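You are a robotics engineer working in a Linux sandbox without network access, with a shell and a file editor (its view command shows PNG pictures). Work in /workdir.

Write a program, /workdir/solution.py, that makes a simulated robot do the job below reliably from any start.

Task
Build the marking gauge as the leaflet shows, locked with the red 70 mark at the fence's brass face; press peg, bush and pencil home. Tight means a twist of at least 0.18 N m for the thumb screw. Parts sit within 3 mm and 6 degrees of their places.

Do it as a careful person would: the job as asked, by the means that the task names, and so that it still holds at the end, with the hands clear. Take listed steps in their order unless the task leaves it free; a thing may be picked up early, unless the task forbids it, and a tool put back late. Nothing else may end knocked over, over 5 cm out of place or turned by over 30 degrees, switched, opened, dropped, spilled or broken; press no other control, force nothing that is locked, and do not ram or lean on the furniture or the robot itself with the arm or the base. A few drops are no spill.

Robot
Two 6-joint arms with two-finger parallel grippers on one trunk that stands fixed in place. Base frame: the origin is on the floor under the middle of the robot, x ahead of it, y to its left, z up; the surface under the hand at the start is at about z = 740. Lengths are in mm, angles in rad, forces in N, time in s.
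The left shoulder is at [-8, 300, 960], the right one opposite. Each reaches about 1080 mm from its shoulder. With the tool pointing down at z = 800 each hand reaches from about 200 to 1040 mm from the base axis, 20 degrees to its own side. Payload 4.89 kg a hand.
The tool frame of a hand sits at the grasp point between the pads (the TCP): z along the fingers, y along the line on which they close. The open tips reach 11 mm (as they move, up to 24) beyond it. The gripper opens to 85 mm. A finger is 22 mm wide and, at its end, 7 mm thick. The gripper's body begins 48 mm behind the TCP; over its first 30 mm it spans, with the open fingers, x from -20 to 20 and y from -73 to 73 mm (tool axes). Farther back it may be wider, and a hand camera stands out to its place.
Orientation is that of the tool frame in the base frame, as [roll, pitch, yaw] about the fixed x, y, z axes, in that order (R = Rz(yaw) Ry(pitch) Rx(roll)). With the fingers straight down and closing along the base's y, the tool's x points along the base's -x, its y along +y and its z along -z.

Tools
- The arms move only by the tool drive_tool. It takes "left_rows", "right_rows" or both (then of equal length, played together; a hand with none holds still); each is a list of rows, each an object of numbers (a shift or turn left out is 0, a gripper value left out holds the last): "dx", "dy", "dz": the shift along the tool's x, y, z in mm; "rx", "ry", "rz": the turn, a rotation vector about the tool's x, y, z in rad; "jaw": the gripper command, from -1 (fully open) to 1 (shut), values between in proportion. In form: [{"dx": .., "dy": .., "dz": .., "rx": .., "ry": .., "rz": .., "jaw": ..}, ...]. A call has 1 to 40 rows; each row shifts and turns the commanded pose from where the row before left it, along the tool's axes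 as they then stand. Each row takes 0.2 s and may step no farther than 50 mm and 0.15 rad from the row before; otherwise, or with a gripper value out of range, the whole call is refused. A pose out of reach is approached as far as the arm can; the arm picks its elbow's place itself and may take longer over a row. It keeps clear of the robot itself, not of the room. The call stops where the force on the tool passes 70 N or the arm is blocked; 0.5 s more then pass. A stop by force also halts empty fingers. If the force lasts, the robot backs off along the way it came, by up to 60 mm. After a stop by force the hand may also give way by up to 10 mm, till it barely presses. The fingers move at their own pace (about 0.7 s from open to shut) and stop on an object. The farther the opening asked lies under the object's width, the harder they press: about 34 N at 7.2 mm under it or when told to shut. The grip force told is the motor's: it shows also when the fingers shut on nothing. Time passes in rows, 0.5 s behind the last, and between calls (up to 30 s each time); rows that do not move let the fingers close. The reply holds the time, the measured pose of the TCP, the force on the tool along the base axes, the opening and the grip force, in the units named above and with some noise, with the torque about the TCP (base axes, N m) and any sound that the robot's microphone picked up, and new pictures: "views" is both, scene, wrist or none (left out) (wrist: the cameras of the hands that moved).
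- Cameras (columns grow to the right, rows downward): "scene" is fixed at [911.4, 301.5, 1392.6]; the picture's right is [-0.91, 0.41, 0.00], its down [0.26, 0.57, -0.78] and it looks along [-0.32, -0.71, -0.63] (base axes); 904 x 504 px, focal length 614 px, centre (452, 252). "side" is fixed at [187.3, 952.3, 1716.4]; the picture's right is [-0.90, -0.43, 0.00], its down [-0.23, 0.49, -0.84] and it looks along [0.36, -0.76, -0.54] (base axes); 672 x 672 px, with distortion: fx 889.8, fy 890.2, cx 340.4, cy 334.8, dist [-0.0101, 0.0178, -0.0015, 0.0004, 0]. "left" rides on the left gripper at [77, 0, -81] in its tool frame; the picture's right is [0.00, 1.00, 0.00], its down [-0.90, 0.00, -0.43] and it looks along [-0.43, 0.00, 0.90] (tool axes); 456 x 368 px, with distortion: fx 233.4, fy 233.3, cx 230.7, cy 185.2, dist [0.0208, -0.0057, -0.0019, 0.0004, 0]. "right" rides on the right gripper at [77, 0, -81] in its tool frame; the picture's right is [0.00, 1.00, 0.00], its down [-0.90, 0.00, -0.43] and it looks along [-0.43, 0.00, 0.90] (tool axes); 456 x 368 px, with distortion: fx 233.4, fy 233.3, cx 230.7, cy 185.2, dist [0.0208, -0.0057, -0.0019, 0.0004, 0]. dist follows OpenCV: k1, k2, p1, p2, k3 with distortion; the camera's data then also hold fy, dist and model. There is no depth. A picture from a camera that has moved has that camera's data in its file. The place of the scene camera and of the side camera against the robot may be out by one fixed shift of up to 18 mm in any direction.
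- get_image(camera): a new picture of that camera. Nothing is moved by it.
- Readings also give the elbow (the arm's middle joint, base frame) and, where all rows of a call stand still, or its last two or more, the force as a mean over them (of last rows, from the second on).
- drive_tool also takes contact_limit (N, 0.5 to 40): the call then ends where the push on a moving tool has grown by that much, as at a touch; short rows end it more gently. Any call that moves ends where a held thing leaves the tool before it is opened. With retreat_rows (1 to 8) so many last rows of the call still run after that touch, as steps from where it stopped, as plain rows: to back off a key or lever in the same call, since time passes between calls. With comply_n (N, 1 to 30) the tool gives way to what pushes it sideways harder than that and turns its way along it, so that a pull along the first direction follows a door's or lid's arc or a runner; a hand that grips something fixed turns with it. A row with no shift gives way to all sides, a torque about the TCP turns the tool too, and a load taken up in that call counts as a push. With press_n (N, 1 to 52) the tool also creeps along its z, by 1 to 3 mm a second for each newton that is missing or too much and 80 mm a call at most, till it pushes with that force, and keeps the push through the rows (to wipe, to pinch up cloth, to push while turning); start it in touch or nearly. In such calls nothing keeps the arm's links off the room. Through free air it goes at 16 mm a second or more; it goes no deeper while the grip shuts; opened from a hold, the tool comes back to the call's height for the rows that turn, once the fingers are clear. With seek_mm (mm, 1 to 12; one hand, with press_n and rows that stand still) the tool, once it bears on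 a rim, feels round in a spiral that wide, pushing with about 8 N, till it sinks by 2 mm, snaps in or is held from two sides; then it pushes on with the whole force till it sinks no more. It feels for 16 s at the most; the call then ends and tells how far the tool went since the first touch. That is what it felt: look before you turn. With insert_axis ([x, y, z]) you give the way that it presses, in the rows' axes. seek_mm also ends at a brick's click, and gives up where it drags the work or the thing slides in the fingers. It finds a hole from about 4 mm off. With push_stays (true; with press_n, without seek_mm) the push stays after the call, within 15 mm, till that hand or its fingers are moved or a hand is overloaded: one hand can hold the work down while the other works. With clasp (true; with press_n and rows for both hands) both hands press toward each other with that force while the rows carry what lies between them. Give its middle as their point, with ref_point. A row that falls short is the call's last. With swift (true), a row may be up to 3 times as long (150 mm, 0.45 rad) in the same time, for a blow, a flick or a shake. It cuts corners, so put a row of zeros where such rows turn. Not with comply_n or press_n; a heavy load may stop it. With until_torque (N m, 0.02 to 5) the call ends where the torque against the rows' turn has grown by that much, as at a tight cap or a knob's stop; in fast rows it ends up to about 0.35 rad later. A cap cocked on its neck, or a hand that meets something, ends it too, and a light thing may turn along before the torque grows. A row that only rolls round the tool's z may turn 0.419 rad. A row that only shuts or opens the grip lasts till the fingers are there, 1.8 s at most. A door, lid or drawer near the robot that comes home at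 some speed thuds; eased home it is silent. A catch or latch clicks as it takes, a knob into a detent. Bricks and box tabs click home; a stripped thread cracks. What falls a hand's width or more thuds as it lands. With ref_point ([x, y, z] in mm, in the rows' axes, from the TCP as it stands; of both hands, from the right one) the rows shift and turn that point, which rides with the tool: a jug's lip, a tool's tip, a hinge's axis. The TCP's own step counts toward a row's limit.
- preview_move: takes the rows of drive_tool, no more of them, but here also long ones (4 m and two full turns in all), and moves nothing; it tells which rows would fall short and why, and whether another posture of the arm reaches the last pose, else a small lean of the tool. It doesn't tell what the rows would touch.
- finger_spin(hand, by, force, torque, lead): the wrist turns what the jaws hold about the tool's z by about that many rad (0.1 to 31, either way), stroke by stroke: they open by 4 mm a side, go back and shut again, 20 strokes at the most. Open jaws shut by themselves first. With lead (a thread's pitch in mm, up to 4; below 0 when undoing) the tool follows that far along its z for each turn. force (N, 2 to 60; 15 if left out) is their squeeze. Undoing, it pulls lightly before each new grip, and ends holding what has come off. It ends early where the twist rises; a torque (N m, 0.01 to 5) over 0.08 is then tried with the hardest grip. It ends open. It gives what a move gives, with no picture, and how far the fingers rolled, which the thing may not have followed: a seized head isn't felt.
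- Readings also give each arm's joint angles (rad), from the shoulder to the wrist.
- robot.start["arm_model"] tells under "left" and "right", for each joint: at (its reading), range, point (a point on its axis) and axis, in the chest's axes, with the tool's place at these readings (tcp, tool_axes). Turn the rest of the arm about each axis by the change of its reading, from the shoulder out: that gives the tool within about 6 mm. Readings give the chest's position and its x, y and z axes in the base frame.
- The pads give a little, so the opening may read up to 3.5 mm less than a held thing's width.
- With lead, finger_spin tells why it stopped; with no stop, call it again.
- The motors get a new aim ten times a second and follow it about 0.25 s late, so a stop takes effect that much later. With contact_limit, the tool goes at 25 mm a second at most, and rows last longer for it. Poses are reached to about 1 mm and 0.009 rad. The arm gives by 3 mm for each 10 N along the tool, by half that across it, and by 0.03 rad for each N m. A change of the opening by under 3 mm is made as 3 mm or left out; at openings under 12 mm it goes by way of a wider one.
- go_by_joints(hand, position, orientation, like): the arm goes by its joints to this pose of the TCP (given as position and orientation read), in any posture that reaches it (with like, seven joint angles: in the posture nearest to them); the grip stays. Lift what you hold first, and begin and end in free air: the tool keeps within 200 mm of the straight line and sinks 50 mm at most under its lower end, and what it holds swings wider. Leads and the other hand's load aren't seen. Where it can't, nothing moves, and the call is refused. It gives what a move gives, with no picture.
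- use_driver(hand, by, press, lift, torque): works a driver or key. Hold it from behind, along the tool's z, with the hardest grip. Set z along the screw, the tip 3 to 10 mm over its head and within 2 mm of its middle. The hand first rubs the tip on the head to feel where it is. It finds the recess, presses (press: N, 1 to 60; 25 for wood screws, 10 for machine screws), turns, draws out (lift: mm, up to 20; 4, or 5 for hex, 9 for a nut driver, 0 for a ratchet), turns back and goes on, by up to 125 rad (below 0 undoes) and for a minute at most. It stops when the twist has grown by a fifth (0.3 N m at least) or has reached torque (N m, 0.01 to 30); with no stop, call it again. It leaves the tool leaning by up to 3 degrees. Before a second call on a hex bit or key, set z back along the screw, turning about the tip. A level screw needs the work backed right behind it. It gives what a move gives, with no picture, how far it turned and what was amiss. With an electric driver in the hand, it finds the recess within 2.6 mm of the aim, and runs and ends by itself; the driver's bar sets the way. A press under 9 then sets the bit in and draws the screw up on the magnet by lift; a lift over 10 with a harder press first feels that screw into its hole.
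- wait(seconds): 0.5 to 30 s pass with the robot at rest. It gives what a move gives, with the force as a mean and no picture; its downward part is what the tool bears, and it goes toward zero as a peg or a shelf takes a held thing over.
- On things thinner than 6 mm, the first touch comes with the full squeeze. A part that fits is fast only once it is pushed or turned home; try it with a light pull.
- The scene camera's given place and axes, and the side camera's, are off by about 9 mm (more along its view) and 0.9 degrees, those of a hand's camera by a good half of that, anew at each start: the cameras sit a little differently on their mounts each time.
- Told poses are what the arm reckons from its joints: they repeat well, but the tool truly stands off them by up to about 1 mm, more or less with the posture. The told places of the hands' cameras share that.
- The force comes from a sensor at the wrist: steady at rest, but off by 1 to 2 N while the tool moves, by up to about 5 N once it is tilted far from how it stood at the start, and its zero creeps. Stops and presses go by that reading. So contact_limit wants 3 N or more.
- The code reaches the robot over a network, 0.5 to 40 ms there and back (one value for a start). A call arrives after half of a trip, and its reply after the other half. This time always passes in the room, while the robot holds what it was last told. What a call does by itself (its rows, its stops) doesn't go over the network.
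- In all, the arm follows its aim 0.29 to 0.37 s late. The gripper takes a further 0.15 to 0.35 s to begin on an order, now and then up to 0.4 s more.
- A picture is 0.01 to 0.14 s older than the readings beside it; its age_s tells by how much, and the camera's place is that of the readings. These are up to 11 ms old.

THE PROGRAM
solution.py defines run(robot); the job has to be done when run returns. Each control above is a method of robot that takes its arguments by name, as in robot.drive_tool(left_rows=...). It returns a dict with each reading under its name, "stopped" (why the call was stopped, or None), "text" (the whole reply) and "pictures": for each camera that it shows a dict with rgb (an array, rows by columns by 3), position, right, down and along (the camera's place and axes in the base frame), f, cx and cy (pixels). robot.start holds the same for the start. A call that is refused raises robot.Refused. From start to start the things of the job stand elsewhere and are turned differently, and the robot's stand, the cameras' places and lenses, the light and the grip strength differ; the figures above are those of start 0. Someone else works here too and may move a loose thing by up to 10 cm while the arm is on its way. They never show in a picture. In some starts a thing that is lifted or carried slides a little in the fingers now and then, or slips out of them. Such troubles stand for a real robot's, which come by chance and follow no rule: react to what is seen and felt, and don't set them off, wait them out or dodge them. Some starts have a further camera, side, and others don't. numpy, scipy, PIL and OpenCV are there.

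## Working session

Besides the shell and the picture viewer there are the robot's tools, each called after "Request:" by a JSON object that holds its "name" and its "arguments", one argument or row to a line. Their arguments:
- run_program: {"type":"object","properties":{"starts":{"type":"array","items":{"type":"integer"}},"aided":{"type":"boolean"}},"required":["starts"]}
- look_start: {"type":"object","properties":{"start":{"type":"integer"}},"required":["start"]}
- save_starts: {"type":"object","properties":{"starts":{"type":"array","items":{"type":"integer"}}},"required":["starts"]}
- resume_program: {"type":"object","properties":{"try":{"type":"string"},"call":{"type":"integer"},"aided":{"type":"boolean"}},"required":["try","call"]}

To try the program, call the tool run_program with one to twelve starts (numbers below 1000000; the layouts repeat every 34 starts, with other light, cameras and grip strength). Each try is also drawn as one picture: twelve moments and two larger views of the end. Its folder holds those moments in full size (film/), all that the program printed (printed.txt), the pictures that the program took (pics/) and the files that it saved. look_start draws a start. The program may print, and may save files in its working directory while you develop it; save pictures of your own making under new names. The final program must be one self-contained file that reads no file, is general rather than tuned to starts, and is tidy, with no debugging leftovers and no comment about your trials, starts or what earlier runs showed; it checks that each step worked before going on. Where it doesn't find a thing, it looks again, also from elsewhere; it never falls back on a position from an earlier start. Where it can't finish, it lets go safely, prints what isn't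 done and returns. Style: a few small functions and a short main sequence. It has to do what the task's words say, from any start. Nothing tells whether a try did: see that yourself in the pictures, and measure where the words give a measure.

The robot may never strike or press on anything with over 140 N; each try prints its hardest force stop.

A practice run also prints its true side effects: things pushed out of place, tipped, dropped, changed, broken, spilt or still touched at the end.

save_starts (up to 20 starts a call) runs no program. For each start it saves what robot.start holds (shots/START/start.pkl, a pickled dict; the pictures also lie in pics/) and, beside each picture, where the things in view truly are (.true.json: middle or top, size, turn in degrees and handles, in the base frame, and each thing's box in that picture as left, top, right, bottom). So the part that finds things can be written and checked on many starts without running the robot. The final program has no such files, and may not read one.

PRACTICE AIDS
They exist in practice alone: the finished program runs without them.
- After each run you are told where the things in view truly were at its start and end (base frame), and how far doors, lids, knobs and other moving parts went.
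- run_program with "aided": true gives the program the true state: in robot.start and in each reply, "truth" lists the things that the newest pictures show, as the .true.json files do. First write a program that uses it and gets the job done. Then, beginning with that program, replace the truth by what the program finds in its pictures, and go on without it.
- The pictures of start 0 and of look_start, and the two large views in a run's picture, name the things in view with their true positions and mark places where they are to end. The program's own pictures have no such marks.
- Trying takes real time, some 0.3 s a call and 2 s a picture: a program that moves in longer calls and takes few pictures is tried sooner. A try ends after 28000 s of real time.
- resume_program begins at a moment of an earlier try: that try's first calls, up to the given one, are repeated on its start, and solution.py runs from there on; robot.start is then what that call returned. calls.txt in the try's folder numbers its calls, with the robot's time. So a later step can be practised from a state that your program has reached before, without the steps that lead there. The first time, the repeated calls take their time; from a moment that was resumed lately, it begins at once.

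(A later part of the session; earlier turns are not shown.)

```bash
cd /workdir && cat runs/021*/notes.txt | grep -v "wait right" | cut -c1-300
```

```text
[3 t374] [-0.1 -0.   0. ] [ 0.1  0.  -0. ]
   Mz -0.01 -0.03 F [-0.8  0.4  1.2] [ 1.  -1.  -2.2] q 1.742
   Mz -0.03 -0.05 F [-1.  -0.6  0.8] [ 0.7 -0.8 -2.3] q 1.892
[6 t378]    TRUE screw [453.0, -230.0, 797.0] 100.0 0 {'foot_top_z': [777.0, 817.0]}
[6 t378]    TRUE fence [453.0, -229.0, 768.0] 88.0 0 {'foot_top_z': [740.0, 796.0]}
   Mz 0.02 -0.07 F [-0.1 -1.1  0.3] [ 0.5 -0.7 -2.7] q 2.042
[8 t381]    TRUE screw [453.0, -230.0, 797.0] 91.0 0 {'foot_top_z': [777.0, 817.0]}
[8 t381]    TRUE fence [453.0, -229.0, 768.0] 88.0 0 {'foot_top_z': [740.0, 796.0]}
   Mz 0.04 -0.09 F [-0.6 -0.2  0.4] [ 0.4 -0.5 -2.6] q 2.192
[10 t384]    TRUE screw [453.0, -229.0, 797.0] 82.0 0 {'foot_top_z': [777.0, 817.0]}
[10 t384]    TRUE fence [453.0, -229.0, 768.0] 88.0 0 {'foot_top_z': [740.0, 796.0]}
   Mz 0.03 -0.11 F [ 0.3 -0.8  0.3] [ 0.2 -0.8 -2.9] q 2.334
[12 t387]    TRUE screw [453.0, -229.0, 797.0] 74.0 0 {'foot_top_z': [777.0, 817.0]}
[12 t387]    TRUE fence [453.0, -229.0, 768.0] 88.0 0 {'foot_top_z': [740.0, 796.0]}
   Mz 0.02 -0.11 F [ 0.1 -0.5  0.3] [ 0.1 -0.7 -2.9] q 2.487
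[14 t389]    TRUE screw [453.0, -229.0, 797.0] 65.0 0 {'foot_top_z': [777.0, 817.0]}
[14 t389]    TRUE fence [453.0, -229.0, 768.0] 88.0 0 {'foot_top_z': [740.0, 796.0]}
   Mz 0.04 -0.17 F [0.1 0.3 1. ] [-0.3 -1.  -2.9] q 2.642
[16 t392]    TRUE screw [452.0, -229.0, 797.0] 56.0 0 {'foot_top_z': [777.0, 817.0]}
[16 t392]    TRUE fence [452.0, -229.0, 768.0] 88.0 0 {'foot_top_z': [740.0, 796.0]}
   Mz 0.04 -0.18 F [-0.4  0.   0. ] [-0.1 -0.6 -2.3] q 2.789
[18 t395]    TRUE screw [452.0, -229.0, 797.0] 48.0 0 {'foot_top_z': [777.0, 817.0]}
[18 t395]    TRUE fence [452.0, -229.0, 768.0] 88.0 0 {'foot_top_z': [740.0, 796.0]}
   Mz 0.04 -0.17 F [0.2 0.2 1.1] [-0.4 -1.  -2.9] q 2.939
[20 t398]    TRUE screw [452.0, -229.0, 797.0] 39.0 0 {'foot_top_z': [777.0, 817.0]}
[20 t398]    TRUE fence [452.0, -229.0, 768.0] 88.0 0 {'foot_top_z': [740.0, 797.0]}
   Mz 0.03 -0.26 F [0.6 2.2 0.1] [-0.4 -2.8 -2.2] q 3.058
[22 t400]    TRUE screw [452.0, -230.0, 797.0] 32.0 0 {'foot_top_z': [777.0, 817.0]}
[22 t400]    TRUE fence [452.0, -230.0, 768.0] 88.0 0 {'foot_top_z': [740.0, 797.0]}
[23 t401]     drive_tool right {} [453.9, -230.3, 823.9] F [-0.2, 2.8, 0.0] M [0.24, -0.02, 0.02] gap 25.7 right hand out of reach, approached as far as the arm can: row 1 (row 1: joint 6 at its end (1 is at the shoulder); short by 1.0 mm and 0.07 rad)
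   Mz 0.01 -0.21 F [ 0.2  2.5 -0.1] [-0.2 -3.9 -2.7] q 3.056
[24 t403]    TRUE screw [453.0, -230.0, 797.0] 32.0 0 {'foot_top_z': [776.0, 817.0]}
[24 t403]    TRUE fence [452.0, -230.0, 768.0] 88.0 0 {'foot_top_z': [740.0, 797.0]}
[25 t404]     drive_tool right {} [454.0, -231.4, 823.8] F [-0.6, 4.3, 0.3] M [0.16, -0.1, 0.04] gap 25.7 right hand out of reach, approached as far as the arm can: row 1 (row 1: joint 6 at its end (1 is at the shoulder); short by 1.0 mm and 0.07 rad)
   Mz 0.04 -0.16 F [-0.4  4.   0.1] [ 0.2 -4.5 -2. ] q 3.058
[26 t405]    TRUE screw [453.0, -231.0, 797.0] 32.0 1 {'foot_top_z': [776.0, 817.0]}
[26 t405]    TRUE fence [453.0, -231.0, 768.0] 88.0 1 {'foot_top_z': [740.0, 797.0]}
[27 t406]     drive_tool right {} [454.2, -231.9, 823.8] F [-0.9, 5.2, 0.3] M [0.16, -0.12, 0.04] gap 25.7 right hand out of reach, approached as far as the arm can: row 1 (row 1: joint 6 at its end (1 is at the shoulder); short by 1.0 mm and 0.07 rad)
   Mz 0.04 -0.1 F [-0.9  4.8  0.4] [ 0.3 -5.6 -2. ] q 3.056
[28 t408]    TRUE screw [453.0, -232.0, 797.0] 32.0 1 {'foot_top_z': [777.0, 817.0]}
[28 t408]    TRUE fence [453.0, -231.0, 768.0] 88.0 1 {'foot_top_z': [740.0, 797.0]}
[29 t408]     drive_tool right {} [453.9, -232.7, 823.9] F [-0.6, 7.2, -0.2] M [0.04, -0.17, 0.04] gap 25.7 right hand out of reach, approached as far as the arm can: row 1 (row 1: joint 6 at its end (1 is at the shoulder); short by 1.0 mm and 0.07 rad)
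   Mz 0.04 -0.14 F [-0.5  7.   0.1] [ 0.3 -6.3 -1.7] q 3.058
[30 t410]    TRUE screw [453.0, -233.0, 797.0] 32.0 1 {'foot_top_z': [777.0, 817.0]}
[30 t410]    TRUE fence [453.0, -232.0, 768.0] 88.0 1 {'foot_top_z': [740.0, 797.0]}
[31 t411]     drive_tool right {} [453.9, -233.5, 823.9] F [-0.5, 7.2, 0.5] M [0.06, -0.06, 0.04] gap 25.7 right hand out of reach, approached as far as the arm can: row 1 (row 1: joint 6 at its end (1 is at the shoulder); short by 1.0 mm and 0.07 rad)
   Mz 0.05 -0.15 F [-0.7  6.9  0.4] [ 0.5 -7.2 -1.5] q 3.056
[32 t412]    TRUE screw [453.0, -233.0, 797.0] 32.0 1 {'foot_top_z': [777.0, 817.0]}
[32 t412]    TRUE fence [452.0, -233.0, 768.0] 88.0 1 {'foot_top_z': [740.0, 797.0]}
[33 t412]    TRUE screw [453.0, -233.0, 797.0] 32.0 1 {'foot_top_z': [777.0, 817.0]}
[33 t412]    TRUE fence [452.0, -233.0, 768.0] 88.0 1 {'foot_top_z': [740.0, 797.0]}
[33 t412]    TRUE beam [452.0, -232.0, 768.0] 89.0 1 {'foot_top_z': [757.0, 778.0]}
[33 t412] STATE tight saved at call 33
[33 t412] real 71.37852811813354
```

```bash
cd /workdir; ls; wc -l src/* dev/*; cat src/a_geometry.py
```

```text
dev
pics
runs
shots
solution.py
src
start0
summ.py
  154 src/a_geometry.py
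  292 src/b_vision.py
  161 src/c_arm.py
  143 src/d_bench.py
  153 src/e_handling.py
    3 dev/build.sh
   66 dev/cal0.py
   28 dev/common.py
    8 dev/d1.py
   11 dev/d2.py
   25 dev/fake.py
   61 dev/hooks.py
   35 dev/lib0.py
   40 dev/m1.py
    9 dev/mont.py
    9 dev/p1.py
   24 dev/s1.py
   14 dev/s2.py
   16 dev/s3.py
   13 dev/s4.py
    6 dev/s5.py
   19 dev/t1.py
   14 dev/v.py
   11 dev/x1.py
   52 dev/x2.py
   25 dev/x3.py
   18 dev/x4.py
   18 dev/x5.py
   14 dev/x_survey.py
 1442 total
"""Builds the marking gauge: fence, beam, thumb screw, stop peg, bush and pencil.

Lengths are in mm. Poses are 4 x 4 matrices in the robot's base frame. Everything is found with
the hand cameras, which are first calibrated on the grain of the bench.
"""
import functools
import itertools

import cv2
import numpy as np
from scipy.optimize import least_squares
from scipy.spatial import cKDTree
from scipy.spatial.distance import cdist
from scipy.spatial.transform import Rotation

X, Y, Z = np.eye(3)
DEG = np.pi / 180


class Trouble(Exception):
    """A step did not work; the state has to be looked at anew."""


# ---------------------------------------------------------------- geometry

def frame(place=(0, 0, 0), turn=(0, 0, 0)):
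    """A pose from a place and a rotation vector or matrix."""
    pose, turn = np.eye(4), np.asarray(turn, float)
    pose[:3, :3] = turn if turn.ndim == 2 else cv2.Rodrigues(turn)[0]
    pose[:3, 3] = place
    return pose


def inv(pose):
    return np.linalg.inv(pose)


def carry(pose, points):
    return np.asarray(points, float) @ pose[:3, :3].T + pose[:3, 3]


def unit(vector):
    return vector / max(np.linalg.norm(vector), 1e-9)


def rotvec(matrix):
    return Rotation.from_matrix(matrix[:3, :3]).as_rotvec()


def angle(a, b):
    return float(np.arccos(np.clip(unit(a) @ unit(b), -1, 1)))


def heading(vector):
    return float(np.arctan2(vector[1], vector[0]))


def shifted(pose, by):
    return frame(by) @ pose


def turned(pose, turn, about):
    """The pose turned by a rotation vector about a point."""
    return frame(about, turn) @ frame(-np.asarray(about, float)) @ pose


def swing(a, b):
    """The shortest turn that takes direction a to b."""
    return unit(np.cross(a, b)) * angle(a, b)


def down(place=(0, 0, 0), yaw=0, pitch=0):
    """A tool pose that closes level. At yaw 0 its camera is on the robot's side; with a positive
    pitch the fingers point away from the camera's side."""
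    return frame(place, Z * yaw) @ frame(turn=Y * (np.pi - pitch))


def box(xs, ys, zs):
    return np.array(list(itertools.product(xs, ys, zs)), float)


def rod(radius, zs, x=0, y=0):
    around = np.linspace(0, 2 * np.pi, 24, endpoint=False)
    return np.array([(x + radius * np.cos(a), y + radius * np.sin(a), z) for z in zs for a in around])


# ---------------------------------------------------------------- the parts

class Shape:
    """solids: convex bodies. marks: (outline, colour, side it is seen from or None).
    seed: (colour, point, area in mm2) of the patch by which it is first spotted.
    grips: (point, closing axis or None for any radial one, width)."""

    def __init__(self, solids, marks, seed, grips=()):
        self.solids, self.marks, self.seed, self.grips = solids, marks, seed, grips
        self.points = np.vstack(solids)
        self.round = len(solids[0]) > 8
        self.bounds = [(solid.min(0), solid.max(0)) for solid in solids]
        steps = [[np.linspace(a, b, 2 + int((b - a) / 12)) for a, b in zip(*bound)] for bound in self.bounds]
        self.skin = np.vstack([rod(xs[-1], zs)[::3] if self.round else box(xs, ys, zs) for xs, ys, zs in steps])

    def distance(self, pose, points):
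        local, found = (points - pose[:3, 3]) @ pose[:3, :3], []
        for low, high in self.bounds:
            over = np.maximum(low - local, local - high)
            if self.round:
                over[:, :2] = np.c_[np.hypot(local[:, 0], local[:, 1]) - high[0], over[:, 2] * 0 - 99]
            found.append(np.linalg.norm(np.maximum(over, 0), axis=1) + np.minimum(over.max(1), 0))
        return np.min(found, 0)


def turned_shape(rods, colour, grips, marks=()):
    """A round part: z runs from its tip to its head, and its origin is where it seats."""
    solids = [rod(radius, zs) for radius, zs in rods]
    area = sum(2 * radius * (zs[1] - zs[0]) for radius, zs in rods)
    middle = sum(radius * (zs[1] ** 2 - zs[0] ** 2) for radius, zs in rods) / area
    marks = [(solid, colour, None) for solid in solids] + list(marks)
    return Shape(solids, marks, (colour, Z * middle, area), grips)


HOLES = {'peg': 0, 'pencil': 42, 'bush': 84, 'screw': 126}   # along the holder
HOLDER_HEIGHT = 36
BEAM_HOLE, MARK, FACE = 85, 15, 15   # along the beam from its middle; brass face from the fence's
BEAM_TOP, FENCE_TOP = 9.5, 28        # above their middles

SHAPES = {
    'fence': Shape(
        [box((-15, 15), (-32.5, 32.5), (-28, 28))],
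        [(np.vstack([box((-15, 15), (-32.5, 32.5), (-27, 19)), box((-15, 15), (-30, 30), (-28, 25)),
                     box((-15, 15), (-24, 24), (28,))]), 'walnut', None),
         (rod(7.3, (28,)), 'brass', Z), (rod(4.1, (28,)), 'dark', Z),
         (box((15,), (15, 27), (-25, 22)), 'brass', X), (box((15,), (-27, -15), (-25, 22)), 'brass', X)],
        ('walnut', (0, 0, 0), 2800),
        [((0, 0, 10), Y, 65), ((0, 0, 19), X, 30), ((0, 20, 10), X, 30), ((0, -20, 10), X, 30)]),
    'beam': Shape(
        [box((-100, 100), (-11, 11), (-BEAM_TOP, BEAM_TOP))],
        [(box((-100, 100), (-11, 11), (BEAM_TOP,)), 'pale', Z),
         (rod(7.5, (BEAM_TOP,), BEAM_HOLE), 'dark', Z), (rod(4, (BEAM_TOP,), -BEAM_HOLE), 'dark', Z)],
        ('dark', (BEAM_HOLE, 0, BEAM_TOP), 180),
        [((x, 0, 0), Y, 22) for x in (0, 30, -30, 60, -60, 85, -85)]),
    'holder': Shape(
        [box((-20, 20), (-18, 144), (-HOLDER_HEIGHT, 0)), box((-16, 16), (-35, 161), (-HOLDER_HEIGHT, -33))],
        [(box((-20, 20), (-18, 144), (0,)), 'pale', Z),
         (rod(7, (0, 14)), 'black', None), (rod(5, (0, 52), 0, HOLES['pencil']), 'red', None),
         (rod(8, (0,), 0, HOLES['bush']), 'dark', Z), (rod(4.4, (0,), 0, HOLES['screw']), 'dark', Z)],
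        ('dark', (0, HOLES['bush'], 0), 200)),
    'screw': turned_shape([(13, (0, 12)), (3.7, (-28, 0))], 'brass',
                          [((0, 0, 6), None, 26), ((0, 0, -8), Z, 40)]),
    'bush': turned_shape([(10.3, (0, 11)), (7.5, (-18, 0))], 'steel',
                         [((0, 0, 5.5), None, 21), ((0, 0, -3.5), Z, 29)],
                         [(rod(5.4, (11,)), 'dark', Z), (rod(3, (-18,)), 'dark', -Z)]),
    'peg': turned_shape([(7, (0, 14)), (4, (-16, 0))], 'black', [((0, 0, 7), None, 14)]),
    'pencil': turned_shape([(5, (-32, 52))], 'red', [((0, 0, 42), None, 10), ((0, 0, 20), None, 10)]),
}
```

```bash
cd /workdir; cat src/b_vision.py
```

```text
# ---------------------------------------------------------------- seeing

class View:
    """A picture of a hand camera, with its colours taken relative to the bench's."""

    def __init__(self, picture, tcp, mount, wood=None, hands=()):
        axes = np.array([picture['right'], picture['down'], picture['along']]).T
        self.told = frame(tcp, Rotation.from_matrix(axes).as_matrix())
        self.pose = self.told @ mount
        self.lens = np.array([[picture['f'], 0, picture['cx'] - .5],
                              [0, picture.get('fy', picture['f']), picture['cy'] - .5], [0, 0, 1]])
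        self.dist = np.array(picture.get('dist', np.zeros(5)), float)
        self.log = np.log(cv2.GaussianBlur(picture['rgb'].astype(np.float32), (0, 0), .6) + 8)
        self.wood = np.median(self.log[:240], axis=(0, 1)) if wood is None else wood
        self.colours = colour_maps(self.log - self.wood.astype(np.float32))
        self.free = np.ones(self.log.shape[:2], np.float32)
        for ball in hands:
            depth = self.depth(ball[:3])
            if depth > ball[3] + 10:
                cv2.circle(self.free, self.project(ball[:3]).round().astype(int).tolist(),
                           int(1.1 * picture['f'] * ball[3] / depth + 1), 0, -1)

    def depth(self, points):
        return (points - self.pose[:3, 3]) @ self.pose[:3, 2]

    def project(self, points):
        local = (np.asarray(points, float) - self.pose[:3, 3]) @ self.pose[:3, :3]
        x, y = (np.clip(local[..., i] / np.maximum(local[..., 2], 1), -2, 2) for i in (0, 1))
        k1, k2, p1, p2, k3 = self.dist
        r = x * x + y * y
        grow = 1 + r * (k1 + r * (k2 + r * k3))
        bent = np.stack([x * grow + 2 * p1 * x * y + p2 * (r + 2 * x * x),
                         y * grow + 2 * p2 * x * y + p1 * (r + 2 * y * y)], -1)
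        return bent * np.diag(self.lens)[:2] + self.lens[:2, 2]

    def rays(self, pixels):
        flat = cv2.undistortPoints(np.reshape(pixels, (-1, 1, 2)).astype(float), self.lens, self.dist)
        return np.c_[flat[:, 0], np.ones(len(flat))]


def colour_maps(log):
    """For each colour a map that rises by about 1 from the bench to that colour."""
    light, red, yellow = log.mean(2), log[..., 0] - log[..., 1], log[..., 1] - log[..., 2]
    grey = np.tanh(np.maximum(-(red + yellow), 0) / .16)
    return {'walnut': np.clip(red / .12, 0, 1) * .8 + np.clip((-light - .5) / .8, 0, 1),
            'brass': np.clip(yellow / .6, 0, 1),
            'red': np.clip((red - np.maximum(yellow, 0) / 2) / .55, 0, 1), 'steel': grey,
            'black': np.clip((-light - .2) / .6 + grey * .3, 0, 1.2),
            'dark': -light / .6, 'pale': light / .3, 'foreign': np.hypot(red / .1, yellow / .13)}


def sample(image, pixels):
    pixels = np.asarray(pixels, np.float32).reshape(len(pixels), -1, 2)
    return cv2.remap(image, pixels[..., 0], pixels[..., 1], cv2.INTER_LINEAR)


def on_level(camera, rays, z):
    """Where rays of a camera meet the level plane at height z."""
    along = rays @ camera[:3, :3].T
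    return camera[:3, 3] + along * ((z - camera[2, 3]) / along[:, 2:])


def level_grid(xs, ys, z, step=1):
    x, y = np.meshgrid(np.arange(*xs, step), np.arange(*ys, step), indexing='ij')
    return np.stack([x, y, np.full(x.shape, z)], -1)


def grain_matches(a, b, grid, reach, half=20):
    """Patches of the bench that two views both show: their rays in each, and weights."""
    maps, seen = [], np.ones(grid.shape[:2], bool)
    for view in (a, b):
        pixels = view.project(grid)
        light = sample(view.colours['pale'], pixels)
        maps.append(cv2.GaussianBlur(light, (0, 0), 1) - cv2.GaussianBlur(light, (0, 0), 4))
        seen &= cv2.erode(sample(view.free, pixels), np.ones((9, 9))) > .5
    found, edge = [], half + reach
    for i, j in itertools.product(*(range(edge, n - edge, 30) for n in seen.shape)):
        patch = np.s_[i - half:i + half + 1, j - half:j + half + 1]
        if not seen[patch].all():
            continue
        likeness = cv2.matchTemplate(maps[1][i - edge:i + edge + 1, j - edge:j + edge + 1],
                                     maps[0][patch], cv2.TM_CCOEFF_NORMED)
        u, v = np.unravel_index(likeness.argmax(), likeness.shape)
        if likeness[u, v] < .7 or min(u, v) == 0 or max(u, v) == 2 * reach:
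            continue
        s = likeness[u - 1:u + 2, v - 1:v + 2].astype(float)
        twist = (s[0, 2] + s[2, 0] - s[0, 0] - s[2, 2]) / 4
        sharp = np.array([[2 * s[1, 1] - s[0, 1] - s[2, 1], twist], [twist, 2 * s[1, 1] - s[1, 0] - s[1, 2]]])
        if np.linalg.eigvalsh(sharp)[0] > 1e-3:
            peak = np.linalg.solve(2 * sharp, [s[2, 1] - s[0, 1], s[1, 2] - s[1, 0]]) + (u, v) - reach
            found.append((grid[i, j], grid[i, j] + (*peak, 0), np.linalg.cholesky(5 * sharp).T))
    if found:
        here, there, weights = map(np.array, zip(*found))
        return a, a.rays(a.project(here)), b, b.rays(b.project(there)), weights


def fit_mount(views, mount, xs, ys, top):
    """The camera's mount and the bench's height at which all views agree about the grain."""
    def misses(guess):
        mount, top = frame(guess[:3], guess[3:6]), guess[6]
        return np.concatenate([
            np.einsum('nij,nj->ni', weights, (on_level(a.told @ mount, from_a, top)
                                              - on_level(b.told @ mount, from_b, top))[:, :2]).ravel()
            for a, from_a, b, from_b, weights in pairs])

    guess = np.r_[mount[:3, 3], rotvec(mount), top]
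    for reach, slack in ((18, 1), (6, .3), (3, .2)):
        grid = level_grid(xs, ys, guess[6])
        pairs = [pair for a, b in itertools.combinations(views, 2) if (pair := grain_matches(a, b, grid, reach))]
        if len(pairs) < len(views):
            raise Trouble('too little of the bench is seen to calibrate a camera')
        guess = least_squares(misses, guess, loss='cauchy', f_scale=slack, x_scale=[1] * 3 + [.005] * 3 + [1]).x
        for view in views:
            view.pose = view.told @ frame(guess[:3], guess[3:6])
    if np.median(np.abs(misses(guess))) > .4:
        raise Trouble('the views of the bench do not agree')
    return frame(guess[:3], guess[3:6]), guess[6]


def hull(pixels):
    """The corners' numbers, and the sides' lengths and outward normals."""
    order = cv2.convexHull(pixels.astype(np.float32), returnPoints=False).ravel()
    sides = np.roll(pixels[order], -1, 0) - pixels[order]
    lengths = np.maximum(np.hypot(*sides.T), 1e-6)
    return order, lengths, sides[:, ::-1] * (1, -1) / lengths[:, None]


def within(pixels, corners, margin):
    order, _, normals = hull(corners)
    return ((pixels @ normals.T - (corners[order] * normals).sum(1)).max(1) < margin) & (len(order) > 2)


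def outlines(shape, pose, view, covers=()):
    """The marks' visible edges: colour, points in the part's frame, pixels and normals."""
    marks = [(points, colour, side, view.project(carry(pose, points))) for points, colour, side in shape.marks
             if side is None or unit(carry(inv(pose), view.pose[:3, 3]) - points.mean(0)) @ side > .2]
    for points, colour, side, corners in marks:
        order, lengths, normals = hull(corners)
        ends = np.cumsum(lengths)
        count = int(np.clip(ends[-1] / 3, 12, 90))
        along = (np.arange(count) + .5) * ends[-1] / count
        index = np.searchsorted(ends, along)
        back = ((ends[index] - along) / lengths[index])[:, None]
        spots = points[order[index]] * back + points[np.roll(order, -1)[index]] * (1 - back)
        pixels, normals = view.project(carry(pose, spots)), normals[index]
        keep = np.minimum(*(sample(view.free, pixels + normals * out)[:, 0] for out in (0, 2))) > .9
        for other in marks:
            if side is None and other[2] is None and other[0] is not points:
                keep &= ~within(pixels, other[3], 1.5)
        for other, place in covers:
            sight = np.linspace(carry(pose, spots), view.pose[:3, 3], 40)[1:24]
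            keep &= other.distance(place, sight.reshape(-1, 3)).reshape(23, -1).min(0) > 1
        if keep.any():
            yield colour, spots[keep], pixels[keep], normals[keep]


def likeness(shape, pose, views, covers=()):
    """From 0 to 1: how much of the part's outline the views show at this pose."""
    total, weight = 0, 1
    for view in views:
        for colour, _, pixels, normals in outlines(shape, pose, view, covers):
            inner, outer = (sample(view.colours[colour], pixels + normals * out) for out in (-1.8, 1.8))
            total += np.clip((inner - outer) / .5, -.3, 1).mean() * len(pixels) ** .5
            weight += len(pixels) ** .5
    return total / weight


def fit(shape, pose, views, slack, axes=np.eye(4), reaches=(6, 4, 3, 2, 2), covers=()):
    """Moves the pose till its edges lie on those in the views. slack: how far it is likely to be
    off along (mm) and about (degrees) the given axes."""
    slack, axes = np.multiply(slack, [1] * 3 + [DEG] * 3), axes[:3, :3]
    moved = np.zeros(6)
    for reach in reaches:
        normal, pull = np.diag(slack ** -2.), -moved / slack ** 2
        steps = np.arange(-reach, reach + .1, .5)
        for view in views:
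            for colour, spots, pixels, normals in outlines(shape, pose, view, covers):
                line = pixels[:, None] + normals[:, None] * steps[:, None]
                fall = (sample(view.colours[colour], line - normals[:, None] * .75)
                        - sample(view.colours[colour], line + normals[:, None] * .75))
                fall = np.maximum(fall, 0) * (sample(view.free, line) > .9) + 1e-6
                best = (np.minimum(fall, .6) + .1 * fall) * np.exp(-.5 * (steps / reach) ** 2)
                near = fall ** 3 * (np.abs(steps - steps[best.argmax(1), None]) < 1.6)
                miss = (near * steps).sum(1) / near.sum(1)
                weight = np.minimum(fall.max(1) / .3, 1) ** 2 / (1 + (miss / (.35 * reach)) ** 2)
                points = carry(pose, spots)
                ways = [*axes.T, *(np.cross(axis, points - pose[:3, 3]) for axis in axes.T)]
                slope = np.array([((view.project(points + way * 1e-3) - pixels) * normals).sum(1) * 1e3
                                  for way in ways])
                normal += slope * weight @ slope.T
                pull += slope * weight @ miss
        step = np.linalg.solve(normal, pull)
        moved += step
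        pose = shifted(turned(pose, axes @ step[3:], pose[:3, 3]), axes @ step[:3])
    return pose


ON_BENCH = (10, 10, .02, .02, .02, 20)
LOOSE = (8, 8, 5, 10, 10, 20)


def stances(name):
    """The ways in which a part can rest: how it is turned, before any turn about the vertical."""
    if not SHAPES[name].round:
        return [frame()]
    leans = {'screw': (90, 71.6, 180), 'bush': (81, 180, 0), 'peg': (79, 180), 'pencil': (90,)}[name]
    return [frame(turn=Y * lean * DEG) for lean in leans]


def resting(name, pose, top):
    """The pose raised or lowered till the part touches the bench."""
    return shifted(pose, Z * (top - carry(pose, SHAPES[name].points)[:, 2].min()))


def patches(name, view, top):
    """Rays to patches that have the part's colour and about its size, with the way they stretch."""
    colour, _, area = SHAPES[name].seed
    strength = view.colours[colour]
    if colour == 'dark':
        strength = cv2.morphologyEx(strength, cv2.MORPH_TOPHAT, np.ones((35, 35))) * .6
    mask = cv2.morphologyEx((strength * view.free > .55).astype(np.uint8), cv2.MORPH_OPEN, np.ones((3, 3)))
    count, labels, stats, middles = cv2.connectedComponentsWithStats(mask)
    for i in range(1, count):
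        ray = view.rays(middles[i])
        depth = view.depth(on_level(view.pose, ray, top + 15)[0])
        if 0 < depth < 450 and .25 < stats[i, 4] * (depth / view.lens[0, 0]) ** 2 / area < 2.5:
            spread = on_level(view.pose, view.rays(np.argwhere(labels == i)[:, ::-1]), top + 15)
            yield ray, heading(np.linalg.eigh(np.cov(spread[:, :2].T))[1][:, 1])


def nearest(views, place, count):
    """The nearest views that have this place in plain sight."""
    showing = [view for view in views if view.depth(place) > 0
               and sample(view.free, view.project(place + box((-8, 8), (-8, 8), [0]))).min() > .9]
    return sorted(showing, key=lambda view: np.linalg.norm(view.pose[:3, 3] - place))[:count]


def search(name, views, top, allowed=lambda place: True, covers=()):
    """The pose that explains the views best, and its likeness."""
    shape, tried = SHAPES[name], []
    turns = np.linspace(0, 2 * np.pi, {'beam': 120, 'holder': 60}.get(name, 8), endpoint=False)
    for view in views:
        for ray, stretch in patches(name, view, top):
            place, guesses = on_level(view.pose, ray, top + 15)[0], []
            if not allowed(place) or view not in nearest(views, place, 3):
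                continue
            for stance, turn in itertools.product(stances(name), turns):
                pose = resting(name, frame(turn=Z * (stretch + turn)) @ stance, top)
                spot = carry(pose, shape.seed[1])
                pose = shifted(pose, on_level(view.pose, ray, spot[2])[0] - spot)
                if turn == 0 or not shape.round or abs(pose[2, 2]) < .9:
                    if len(turns) == 8:
                        pose = fit(shape, pose, [view], ON_BENCH, reaches=(6, 4))
                    guesses.append((likeness(shape, pose, [view]), pose, view))
            tried += sorted(guesses, key=lambda guess: -guess[0])[:3]
    best = None, 0
    for _, pose, view in sorted(tried, key=lambda guess: -guess[0])[:12]:
        near = nearest(views, pose[:3, 3], 3) or [view]
        pose = fit(shape, pose, near, ON_BENCH, reaches=(7, 5, 4, 3, 2), covers=covers)
        best = max(best, (pose, likeness(shape, pose, near, covers)), key=lambda found: found[1])
    return best


def brass_lead(fence, views):
    """Above 0 if the views show the brass strips on the face where this pose has them."""
    lead = 0
    for view, side in itertools.product(views, (1, -1)):
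        facing = unit(carry(inv(fence), view.pose[:3, 3]) - side * FACE * X)[0] * side
        pixels = view.project(carry(fence, box([side * FACE], (-23, -19, 19, 23), (-15, -5, 5, 15))))
        if facing > .15 and sample(view.free, pixels).min() > .9:
            lead += side * facing * (np.median(sample(view.colours['brass'], pixels)) - .25)
    return lead


def covered(views, grid):
    """Which points of a level grid the views show, but none as bare wood."""
    seen = np.array([sample(view.free, view.project(grid)) > .9 for view in views])
    wood = np.array([sample(view.colours['foreign'], view.project(grid)) < 1 for view in views])
    return (seen.any(0) & ~(seen & wood).any(0)).astype(np.uint8)


def border(views, grid):
    """The line at which the bare bench ends along the grid's rows: a point on it, and its direction."""
    mask = cv2.morphologyEx(covered(views, grid), cv2.MORPH_OPEN, np.ones((3, 7)))
    points = grid[np.arange(len(grid)), mask.argmax(1)][mask.any(1)]
    lines = [(a, unit(b - a)) for a, b in itertools.combinations(points[::5], 2)]
    votes = [(np.abs(np.cross(points - point, way)[:, 2]) < 2).sum() for point, way in lines]
    if max(votes, default=0) < len(grid) / 3:
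        raise Trouble('the edge of the free bench is not seen')
    return lines[np.argmax(votes)]
```

```bash
cd /workdir; cat src/c_arm.py src/d_bench.py
```

```text
# ---------------------------------------------------------------- the arms

def tip(gap):
    """How far the fingertips reach beyond the TCP."""
    return np.sqrt(55.5 ** 2 - (gap / 2 - 6.3) ** 2) - 31.4


def balls(xs, ys, zs, radius):
    points = box(xs, ys, zs)
    return np.c_[points, np.full(len(points), radius)]


@functools.cache
def hand_balls(gap):
    """The hand as balls (x, y, z, radius) in the tool frame."""
    inner, end = gap / 2, tip(gap)
    knuckle, joint = np.array([inner + 19, end - 53]), np.array([51 + gap * .1, -62 - gap * .25])
    finger = np.vstack([
        balls(np.linspace(-7.5, 7.5, 4), [inner + 3.5], end - np.linspace(3.5, 36, 7), 3.7),
        balls(np.linspace(-5, 5, 3), [inner + 7], end - np.linspace(11, 41, 6), 5.7),
        balls((-9, 0, 9), [inner + 6], [end - 49], 8), balls((-9, 9), [inner * .6 + 7], [end * .6 - 60], 10),
        *(balls((-8, 8), [y], [z], 12) for y, z in np.linspace(knuckle, joint, 4))])
    return np.vstack([finger, finger * (1, -1, 1, 1), balls([0], (-18, 0, 18), (-66, -80), 20),
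                      balls([0], [0], np.arange(-112, -245, -26), 43), balls([-42], (-8, 8), (-88, -108), 17),
                      balls([80], [0], [-94], 22), balls([52], [0], [-108], 12)])


class Arm:
    UPPER, FORE, WRIST, HAND = 425, 392, 100, 242   # link lengths; HAND: from the wrist to the TCP
    SPIN = 2.95                                     # range of the last joint, less a margin

    def __init__(self, robot, side):
        self.robot, self.side = robot, side
        self.base = np.add(robot.start['chest position'], robot.start['arm_model'][side]['point'][0])
        self.inward = 1 if side == 'right' else -1
        self.read(robot.start)
        self.aim, self.wood, self.top = self.pose, None, 740.
        self.load = {}   # the parts in the hand, with their poses in the tool frame
        self.other = None
        picture = robot.start['pictures'][side]
        self.mount = frame(np.array([picture['right'], picture['down'], picture['along']])
                           @ (picture['position'] - self.pose[:3, 3]))

    def read(self, reply):
        self.pose = frame(reply[self.side + '_position'],
                          Rotation.from_euler('xyz', reply[self.side + '_orientation']).as_matrix())
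        self.gap = reply[self.side + '_finger_gap']
        self.force = np.array(reply[self.side + '_force'])
        self.torque = np.array(reply[self.side + '_wrist_torque'])
        return reply

    def wrist(self, place, along):
        """The wrist's middle, the way its link points and the normal of the arm's plane."""
        middle = place - self.HAND * along
        out = middle - self.base
        turn = heading(out) - self.inward * np.arcsin(134 / max(np.hypot(*out[:2]), 135))
        normal = np.array([-np.sin(turn), np.cos(turn), 0])
        return middle, unit(np.cross(along, normal)), normal * self.inward

    def spin(self, tool):
        link = self.wrist(tool[:3, 3], tool[:3, 2])[1]
        return np.arctan2(link @ tool[:3, 1], -link @ tool[:3, 0])

    def links(self, tool):
        """The arm as balls when the tool is at this pose, or None if it does not get there."""
        middle, link, normal = self.wrist(tool[:3, 3], tool[:3, 2])
        end, shoulder = middle - self.WRIST * link, self.base + 134 * normal
        span = np.linalg.norm(end - shoulder)
        if not 215 < span < 808 or abs(self.spin(tool)) > self.SPIN or abs(tool[:3, 2] @ normal) > .9:
            return None
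        way, part = unit(end - shoulder), (self.UPPER ** 2 - self.FORE ** 2 + span ** 2) / (2 * span)
        elbow = shoulder + part * way + np.sqrt(self.UPPER ** 2 - part ** 2) * unit(Z - way[2] * way)
        tubes = [(middle + 20 * link, end, 45, 4), (end + 15 * normal, end - 147 * normal, 47, 5),
                 (end - 127 * normal, elbow - 127 * normal, 45, 6), (elbow, elbow - 135 * normal, 62, 3)]
        return np.vstack([np.c_[np.linspace(a, b, n), [radius] * n] for a, b, radius, n in tubes])

    def hand(self, tool=None, gap=None):
        body = hand_balls(round(self.gap if gap is None else gap))
        return np.c_[carry(self.pose if tool is None else tool, body[:, :3]), body[:, 3]]

    def line(self, start, end, step=45, turn=.13):
        """Poses on the way from start to end; the last joint turns evenly and so stays in its range."""
        first, last, tilt = self.spin(start), self.spin(end), swing(start[:3, 2], end[:3, 2])
        if np.linalg.norm(rotvec(inv(start) @ end)) < .3:
            last = first + (last - first + np.pi) % (2 * np.pi) - np.pi
        count = max(1, int(np.ceil(np.linalg.norm(end[:3, 3] - start[:3, 3]) / step)),
                    int(np.ceil(abs(last - first) / turn)))
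        while True:
            poses = [start]
            for share in np.arange(1, count) / count:
                place = start[:3, 3] + share * (end[:3, 3] - start[:3, 3])
                along = frame(turn=tilt * share)[:3, :3] @ start[:3, 2]
                link = self.wrist(place, along)[1]
                poses.append(frame(place, np.array([-link, np.cross(link, along), along]).T)
                             @ frame(turn=Z * (first + share * (last - first))))
            poses.append(end)
            if all(np.trace(a[:3, :3].T @ b[:3, :3]) > 1 + 2 * np.cos(turn * 1.05) for a, b in zip(poses, poses[1:])):
                return poses[1:]
            count += 1 + count // 6

    def drive(self, rows, **options):
        """Plays rows and tells why they were stopped, if they were."""
        reply = self.robot.drive_tool(**{self.side + '_rows': rows}, **options)
        stopped = self.other.read(self.read(reply))['stopped']
        if stopped or 'press_n' in options or 'comply_n' in options:
            self.aim = self.pose
        return stopped

    def follow(self, poses, **options):
        steps = [inv(a) @ b for a, b in zip([self.aim] + poses, poses)]
        rows = [dict(zip(('dx', 'dy', 'dz', 'rx', 'ry', 'rz'), map(float, (*step[:3, 3], *rotvec(step)))))
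                for step in steps]
        self.aim = poses[-1]
        for first in range(0, len(rows), 40):
            if stopped := self.drive(rows[first:first + 40], **options):
                return stopped

    def move(self, *stations, step=45):
        """Goes through free air."""
        poses = [self.aim]
        for station in stations:
            poses += self.line(poses[-1], station, step) + [station]
        stopped = self.follow(poses[1:])
        if stopped or np.linalg.norm(self.pose[:3, 3] - self.aim[:3, 3]) > 12:
            self.aim = self.pose
            raise Trouble(f'the {self.side} arm did not get through: {stopped or "it fell short"}')

    def settle(self, target, point=(0, 0, 0), within=.5):
        """Corrects the pose till a point of the tool is where it should be."""
        for _ in range(4):
            miss, twist = carry(target, point) - carry(self.pose, point), rotvec(target @ inv(self.pose))
            if np.linalg.norm(miss) < within and np.linalg.norm(twist) < .009:
                break
            twist *= np.linalg.norm(twist) > .007
            self.move(shifted(turned(self.aim, twist, carry(self.aim, point)), miss))
        self.aim = target

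    def feel(self, target, force=5, step=3):
        """Goes gently towards the target, and tells whether it touched something on the way."""
        return bool(self.follow(self.line(self.aim, target, step), contact_limit=force))

    def grip(self, gap):
        self.drive([{'jaw': float(np.clip(1 - gap / 42.5, -1, 1))}])

    def look(self):
        picture = self.robot.get_image(camera=self.side)['pictures'][self.side]
        hands = np.vstack([arm.hand() for arm in (self, self.other)])
        return View(picture, self.pose[:3, 3], self.mount, self.wood, hands)

    def calibrate(self, x, y, yaw):
        """Finds the camera's true mount and the bench's height from views of the bench around x, y."""
        views = []
        for height, turn, pitch in ((200, -70, 0), (200, 70, 0), (130, 70, 0), (130, 0, 28), (130, 0, 0),
                                    (130, 0, -32), (130, -70, 0), (200, 0, 0)):
            self.move(down((x, y, self.top + height), yaw + turn * DEG, pitch * DEG))
            views.append(self.look())
        self.mount, self.top = fit_mount(views, self.mount, (x - 180, x + 180), (y - 200, y + 200), self.top)
        self.wood = np.median([view.wood for view in views], 0)
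        return views


# ---------------------------------------------------------------- the bench

class Bench:
    """What is where, and how the hands get about between it."""
    LEAFLET_LEAN, CLUTTER_HEIGHT = 57 * DEG, 62

    def __init__(self, robot):
        self.robot = robot
        self.left, self.right = Arm(robot, 'left'), Arm(robot, 'right')
        self.left.other, self.right.other = self.right, self.left
        self.top = self.right.top
        self.parts = {}       # where the parts were last seen or left
        self.planes = []      # wall and leaflet, as point and normal
        self.clutter = None   # the spots where other things stand

    def pose(self, name):
        for arm in (self.left, self.right):
            if name in arm.load:
                return arm.pose @ arm.load[name]
        return self.parts[name]

    def covers(self, name):
        """The parts that may hide this one."""
        place = self.pose(name)[:3, 3] if name in self.parts else None
        return [(SHAPES[other], self.pose(other)) for other in self.parts if other != name
                and (place is None or SHAPES[other].distance(self.pose(other), place[None]) < 110)]

    def space(self, balls, without=()):
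        """How much room these balls have to spare."""
        points, radius = balls[:, :3], balls[:, 3]
        gaps = [] if 'bench' in without else [points[:, 2] - self.top - 1.5]
        gaps += [(points - point) @ normal - 4 - radius / 5 for point, normal in self.planes]
        gaps += [SHAPES[name].distance(self.pose(name), points) - 1.5 for name in self.parts if name not in without]
        if self.clutter:
            above = np.maximum(points[:, 2] - self.top - self.CLUTTER_HEIGHT, 0)
            gaps.append(np.hypot(self.clutter.query(points[:, :2], distance_upper_bound=100)[0], above) - 6)
        return (np.min(gaps, 0) - radius).min()

    def room(self, arm, tool, gap=None, load=None, without=()):
        """How much room the arm and its load have to spare with the tool at this pose."""
        links = arm.links(tool)
        if links is None:
            return -99
        body, other, without = np.vstack([arm.hand(tool, gap), links]), arm.other, (*arm.load, *without)
        beside = other.hand() if other.links(other.pose) is None else np.vstack([other.hand(), other.links(other.pose)])
        rooms = [self.space(body, without),
                 (cdist(body[:, :3], beside[:, :3]) - body[:, 3:] - beside[:, 3]).min() - 8]
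        for name, pose in (arm.load if load is None else load).items():
            skin = carry(tool @ pose, SHAPES[name].skin)
            rooms.append(self.space(np.c_[skin, np.zeros(len(skin))], without))
        return min(rooms)

    def go(self, arm, target):
        """Takes the tool to the target by the lowest free way."""
        start = arm.aim
        need = min(12, self.room(arm, start) - 1, self.room(arm, target) - 1)
        middle = down((self.parts['holder'][0, 3] - 250, -230 * arm.inward, 0), arm.inward * 30 * DEG)
        routes = [[]]
        for by_middle, rise in itertools.product((0, 1), (0, 30, 70, 120)):
            level = max(start[2, 3], target[2, 3]) + rise
            routes.append([shifted(pose, Z * (level - pose[2, 3])) for pose in (start, *[middle] * by_middle, target)])
        for route in routes:
            stations = [start, *route, target]
            if all(self.room(arm, pose) > need for a, b in zip(stations, stations[1:]) for pose in arm.line(a, b, 15)):
                return arm.move(*stations[1:], step=30 if arm.load else 45)
        raise Trouble(f'no free way for the {arm.side} arm')

    def explore(self):
        """Calibrates the cameras and finds the holder, the room's limits and all parts."""
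        left, right = self.left, self.right
        left.move(down((450, 300, 1050)))
        right.move(down((560, -300, 1010)))
        last = right.calibrate(560, -280, 0)[-1]
        self.top = left.top = right.top
        right.move(down((640, -330, 1020)))
        holder, score = search('holder', [right.look(), last], self.top)
        if score < .5:
            raise Trouble('the holder is not found')
        self.parts['holder'] = holder
        views = self.scan()
        holder = self.parts['holder'] = fit(SHAPES['holder'], holder, nearest(views, carry(holder, Y * 84), 3), ON_BENCH)
        x, y = holder[:2, 3]
        point, way = border(views, level_grid((x - 280, x + 40), (y - 230, y - 50), self.top, 2)[:, ::-1])
        self.planes.append((point, np.cross(Z, way)))
        point, way = border(views, level_grid((x + 40, x + 200), (y + 40, y + 360), self.top, 2).swapaxes(0, 1))
        self.planes.append((point, np.cross(Z, way) * np.sin(self.LEAFLET_LEAN) + Z * np.cos(self.LEAFLET_LEAN)))
        grid = level_grid((x - 300, x + 100), (y + 475, y + 640), self.top, 3)
        self.clutter = cKDTree(grid[cv2.morphologyEx(covered(views, grid), cv2.MORPH_OPEN, np.ones((2, 2))) > 0, :2])
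        for name, height in (('peg', 0), ('pencil', 0)):
            self.parts[name] = holder @ frame((0, HOLES[name], height))
        for name in ('fence', 'beam', 'screw', 'bush'):
            self.find(name, views)

    def scan(self, places=None):
        """Views from above, by default of the whole bench."""
        x, y = self.parts['holder'][:2, 3]
        whole = [(x + dx, y + dy) for dx, dy in ((-10, 80), (-10, 220), (-10, 360), (-190, 360), (-190, 220), (-190, 80))]
        views = []
        for place in places or whole:
            tool = down((min(place[0], x), max(place[1], y + 80), self.top + 190))
            if self.room(self.right, tool) > 10:
                self.go(self.right, tool)
                views.append(self.right.look())
        return views

    def recover(self, name):
        """Looks for a part around its last place, and then everywhere."""
        x, y = self.parts[name][:2, 3]
        if not (self.find(name, self.scan([(x + 20, y - 50), (x + 20, y + 50)])) or self.find(name, self.scan())):
            raise Trouble(f'the {name} is not found')

    def open_bench(self, place):
        return all((place - point) @ normal > 0 for point, normal in self.planes)

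    def find(self, name, views):
        pose, score = search(name, views, self.top, self.open_bench, self.covers(name))
        if score < .55:
            return False
        if name == 'fence' and brass_lead(pose, views) < 0:
            pose = pose @ frame(turn=Z * np.pi)
        self.parts[name] = pose
        note('found', name, desc(name, pose), score)
        return True


def grasps(name, pose, grips=None):
    """Ways to hold the part: a cost, the tool's pose and the width."""
    for rank, (point, axis, width) in enumerate(grips or SHAPES[name].grips):
        if axis is not None:
            closings = [pose[:3, :3] @ axis * sign for sign in (1, -1)]
        elif abs(pose[2, 2]) > .9:
            closings = rod(1, [0]) @ pose[:3, :3].T
        else:
            closings = [unit(np.cross(Z, pose[:3, 2])) * sign for sign in (1, -1)]
        for closing in closings:
            if abs(closing[2]) < .4:
                along = unit(closing * closing[2] - Z)
                upright = frame(carry(pose, point), np.array([np.cross(closing, along), closing, along]).T)
                for pitch, lift in itertools.product(np.arange(-60, 61, 7.5), (0, 3, 6, 8, 10)):
                    tool = shifted(upright @ frame(turn=Y * pitch * DEG) @ frame(Z * (13 - tip(width))), Z * lift)
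                    yield rank * 12 + abs(pitch) / 3 + lift, tool, width
```

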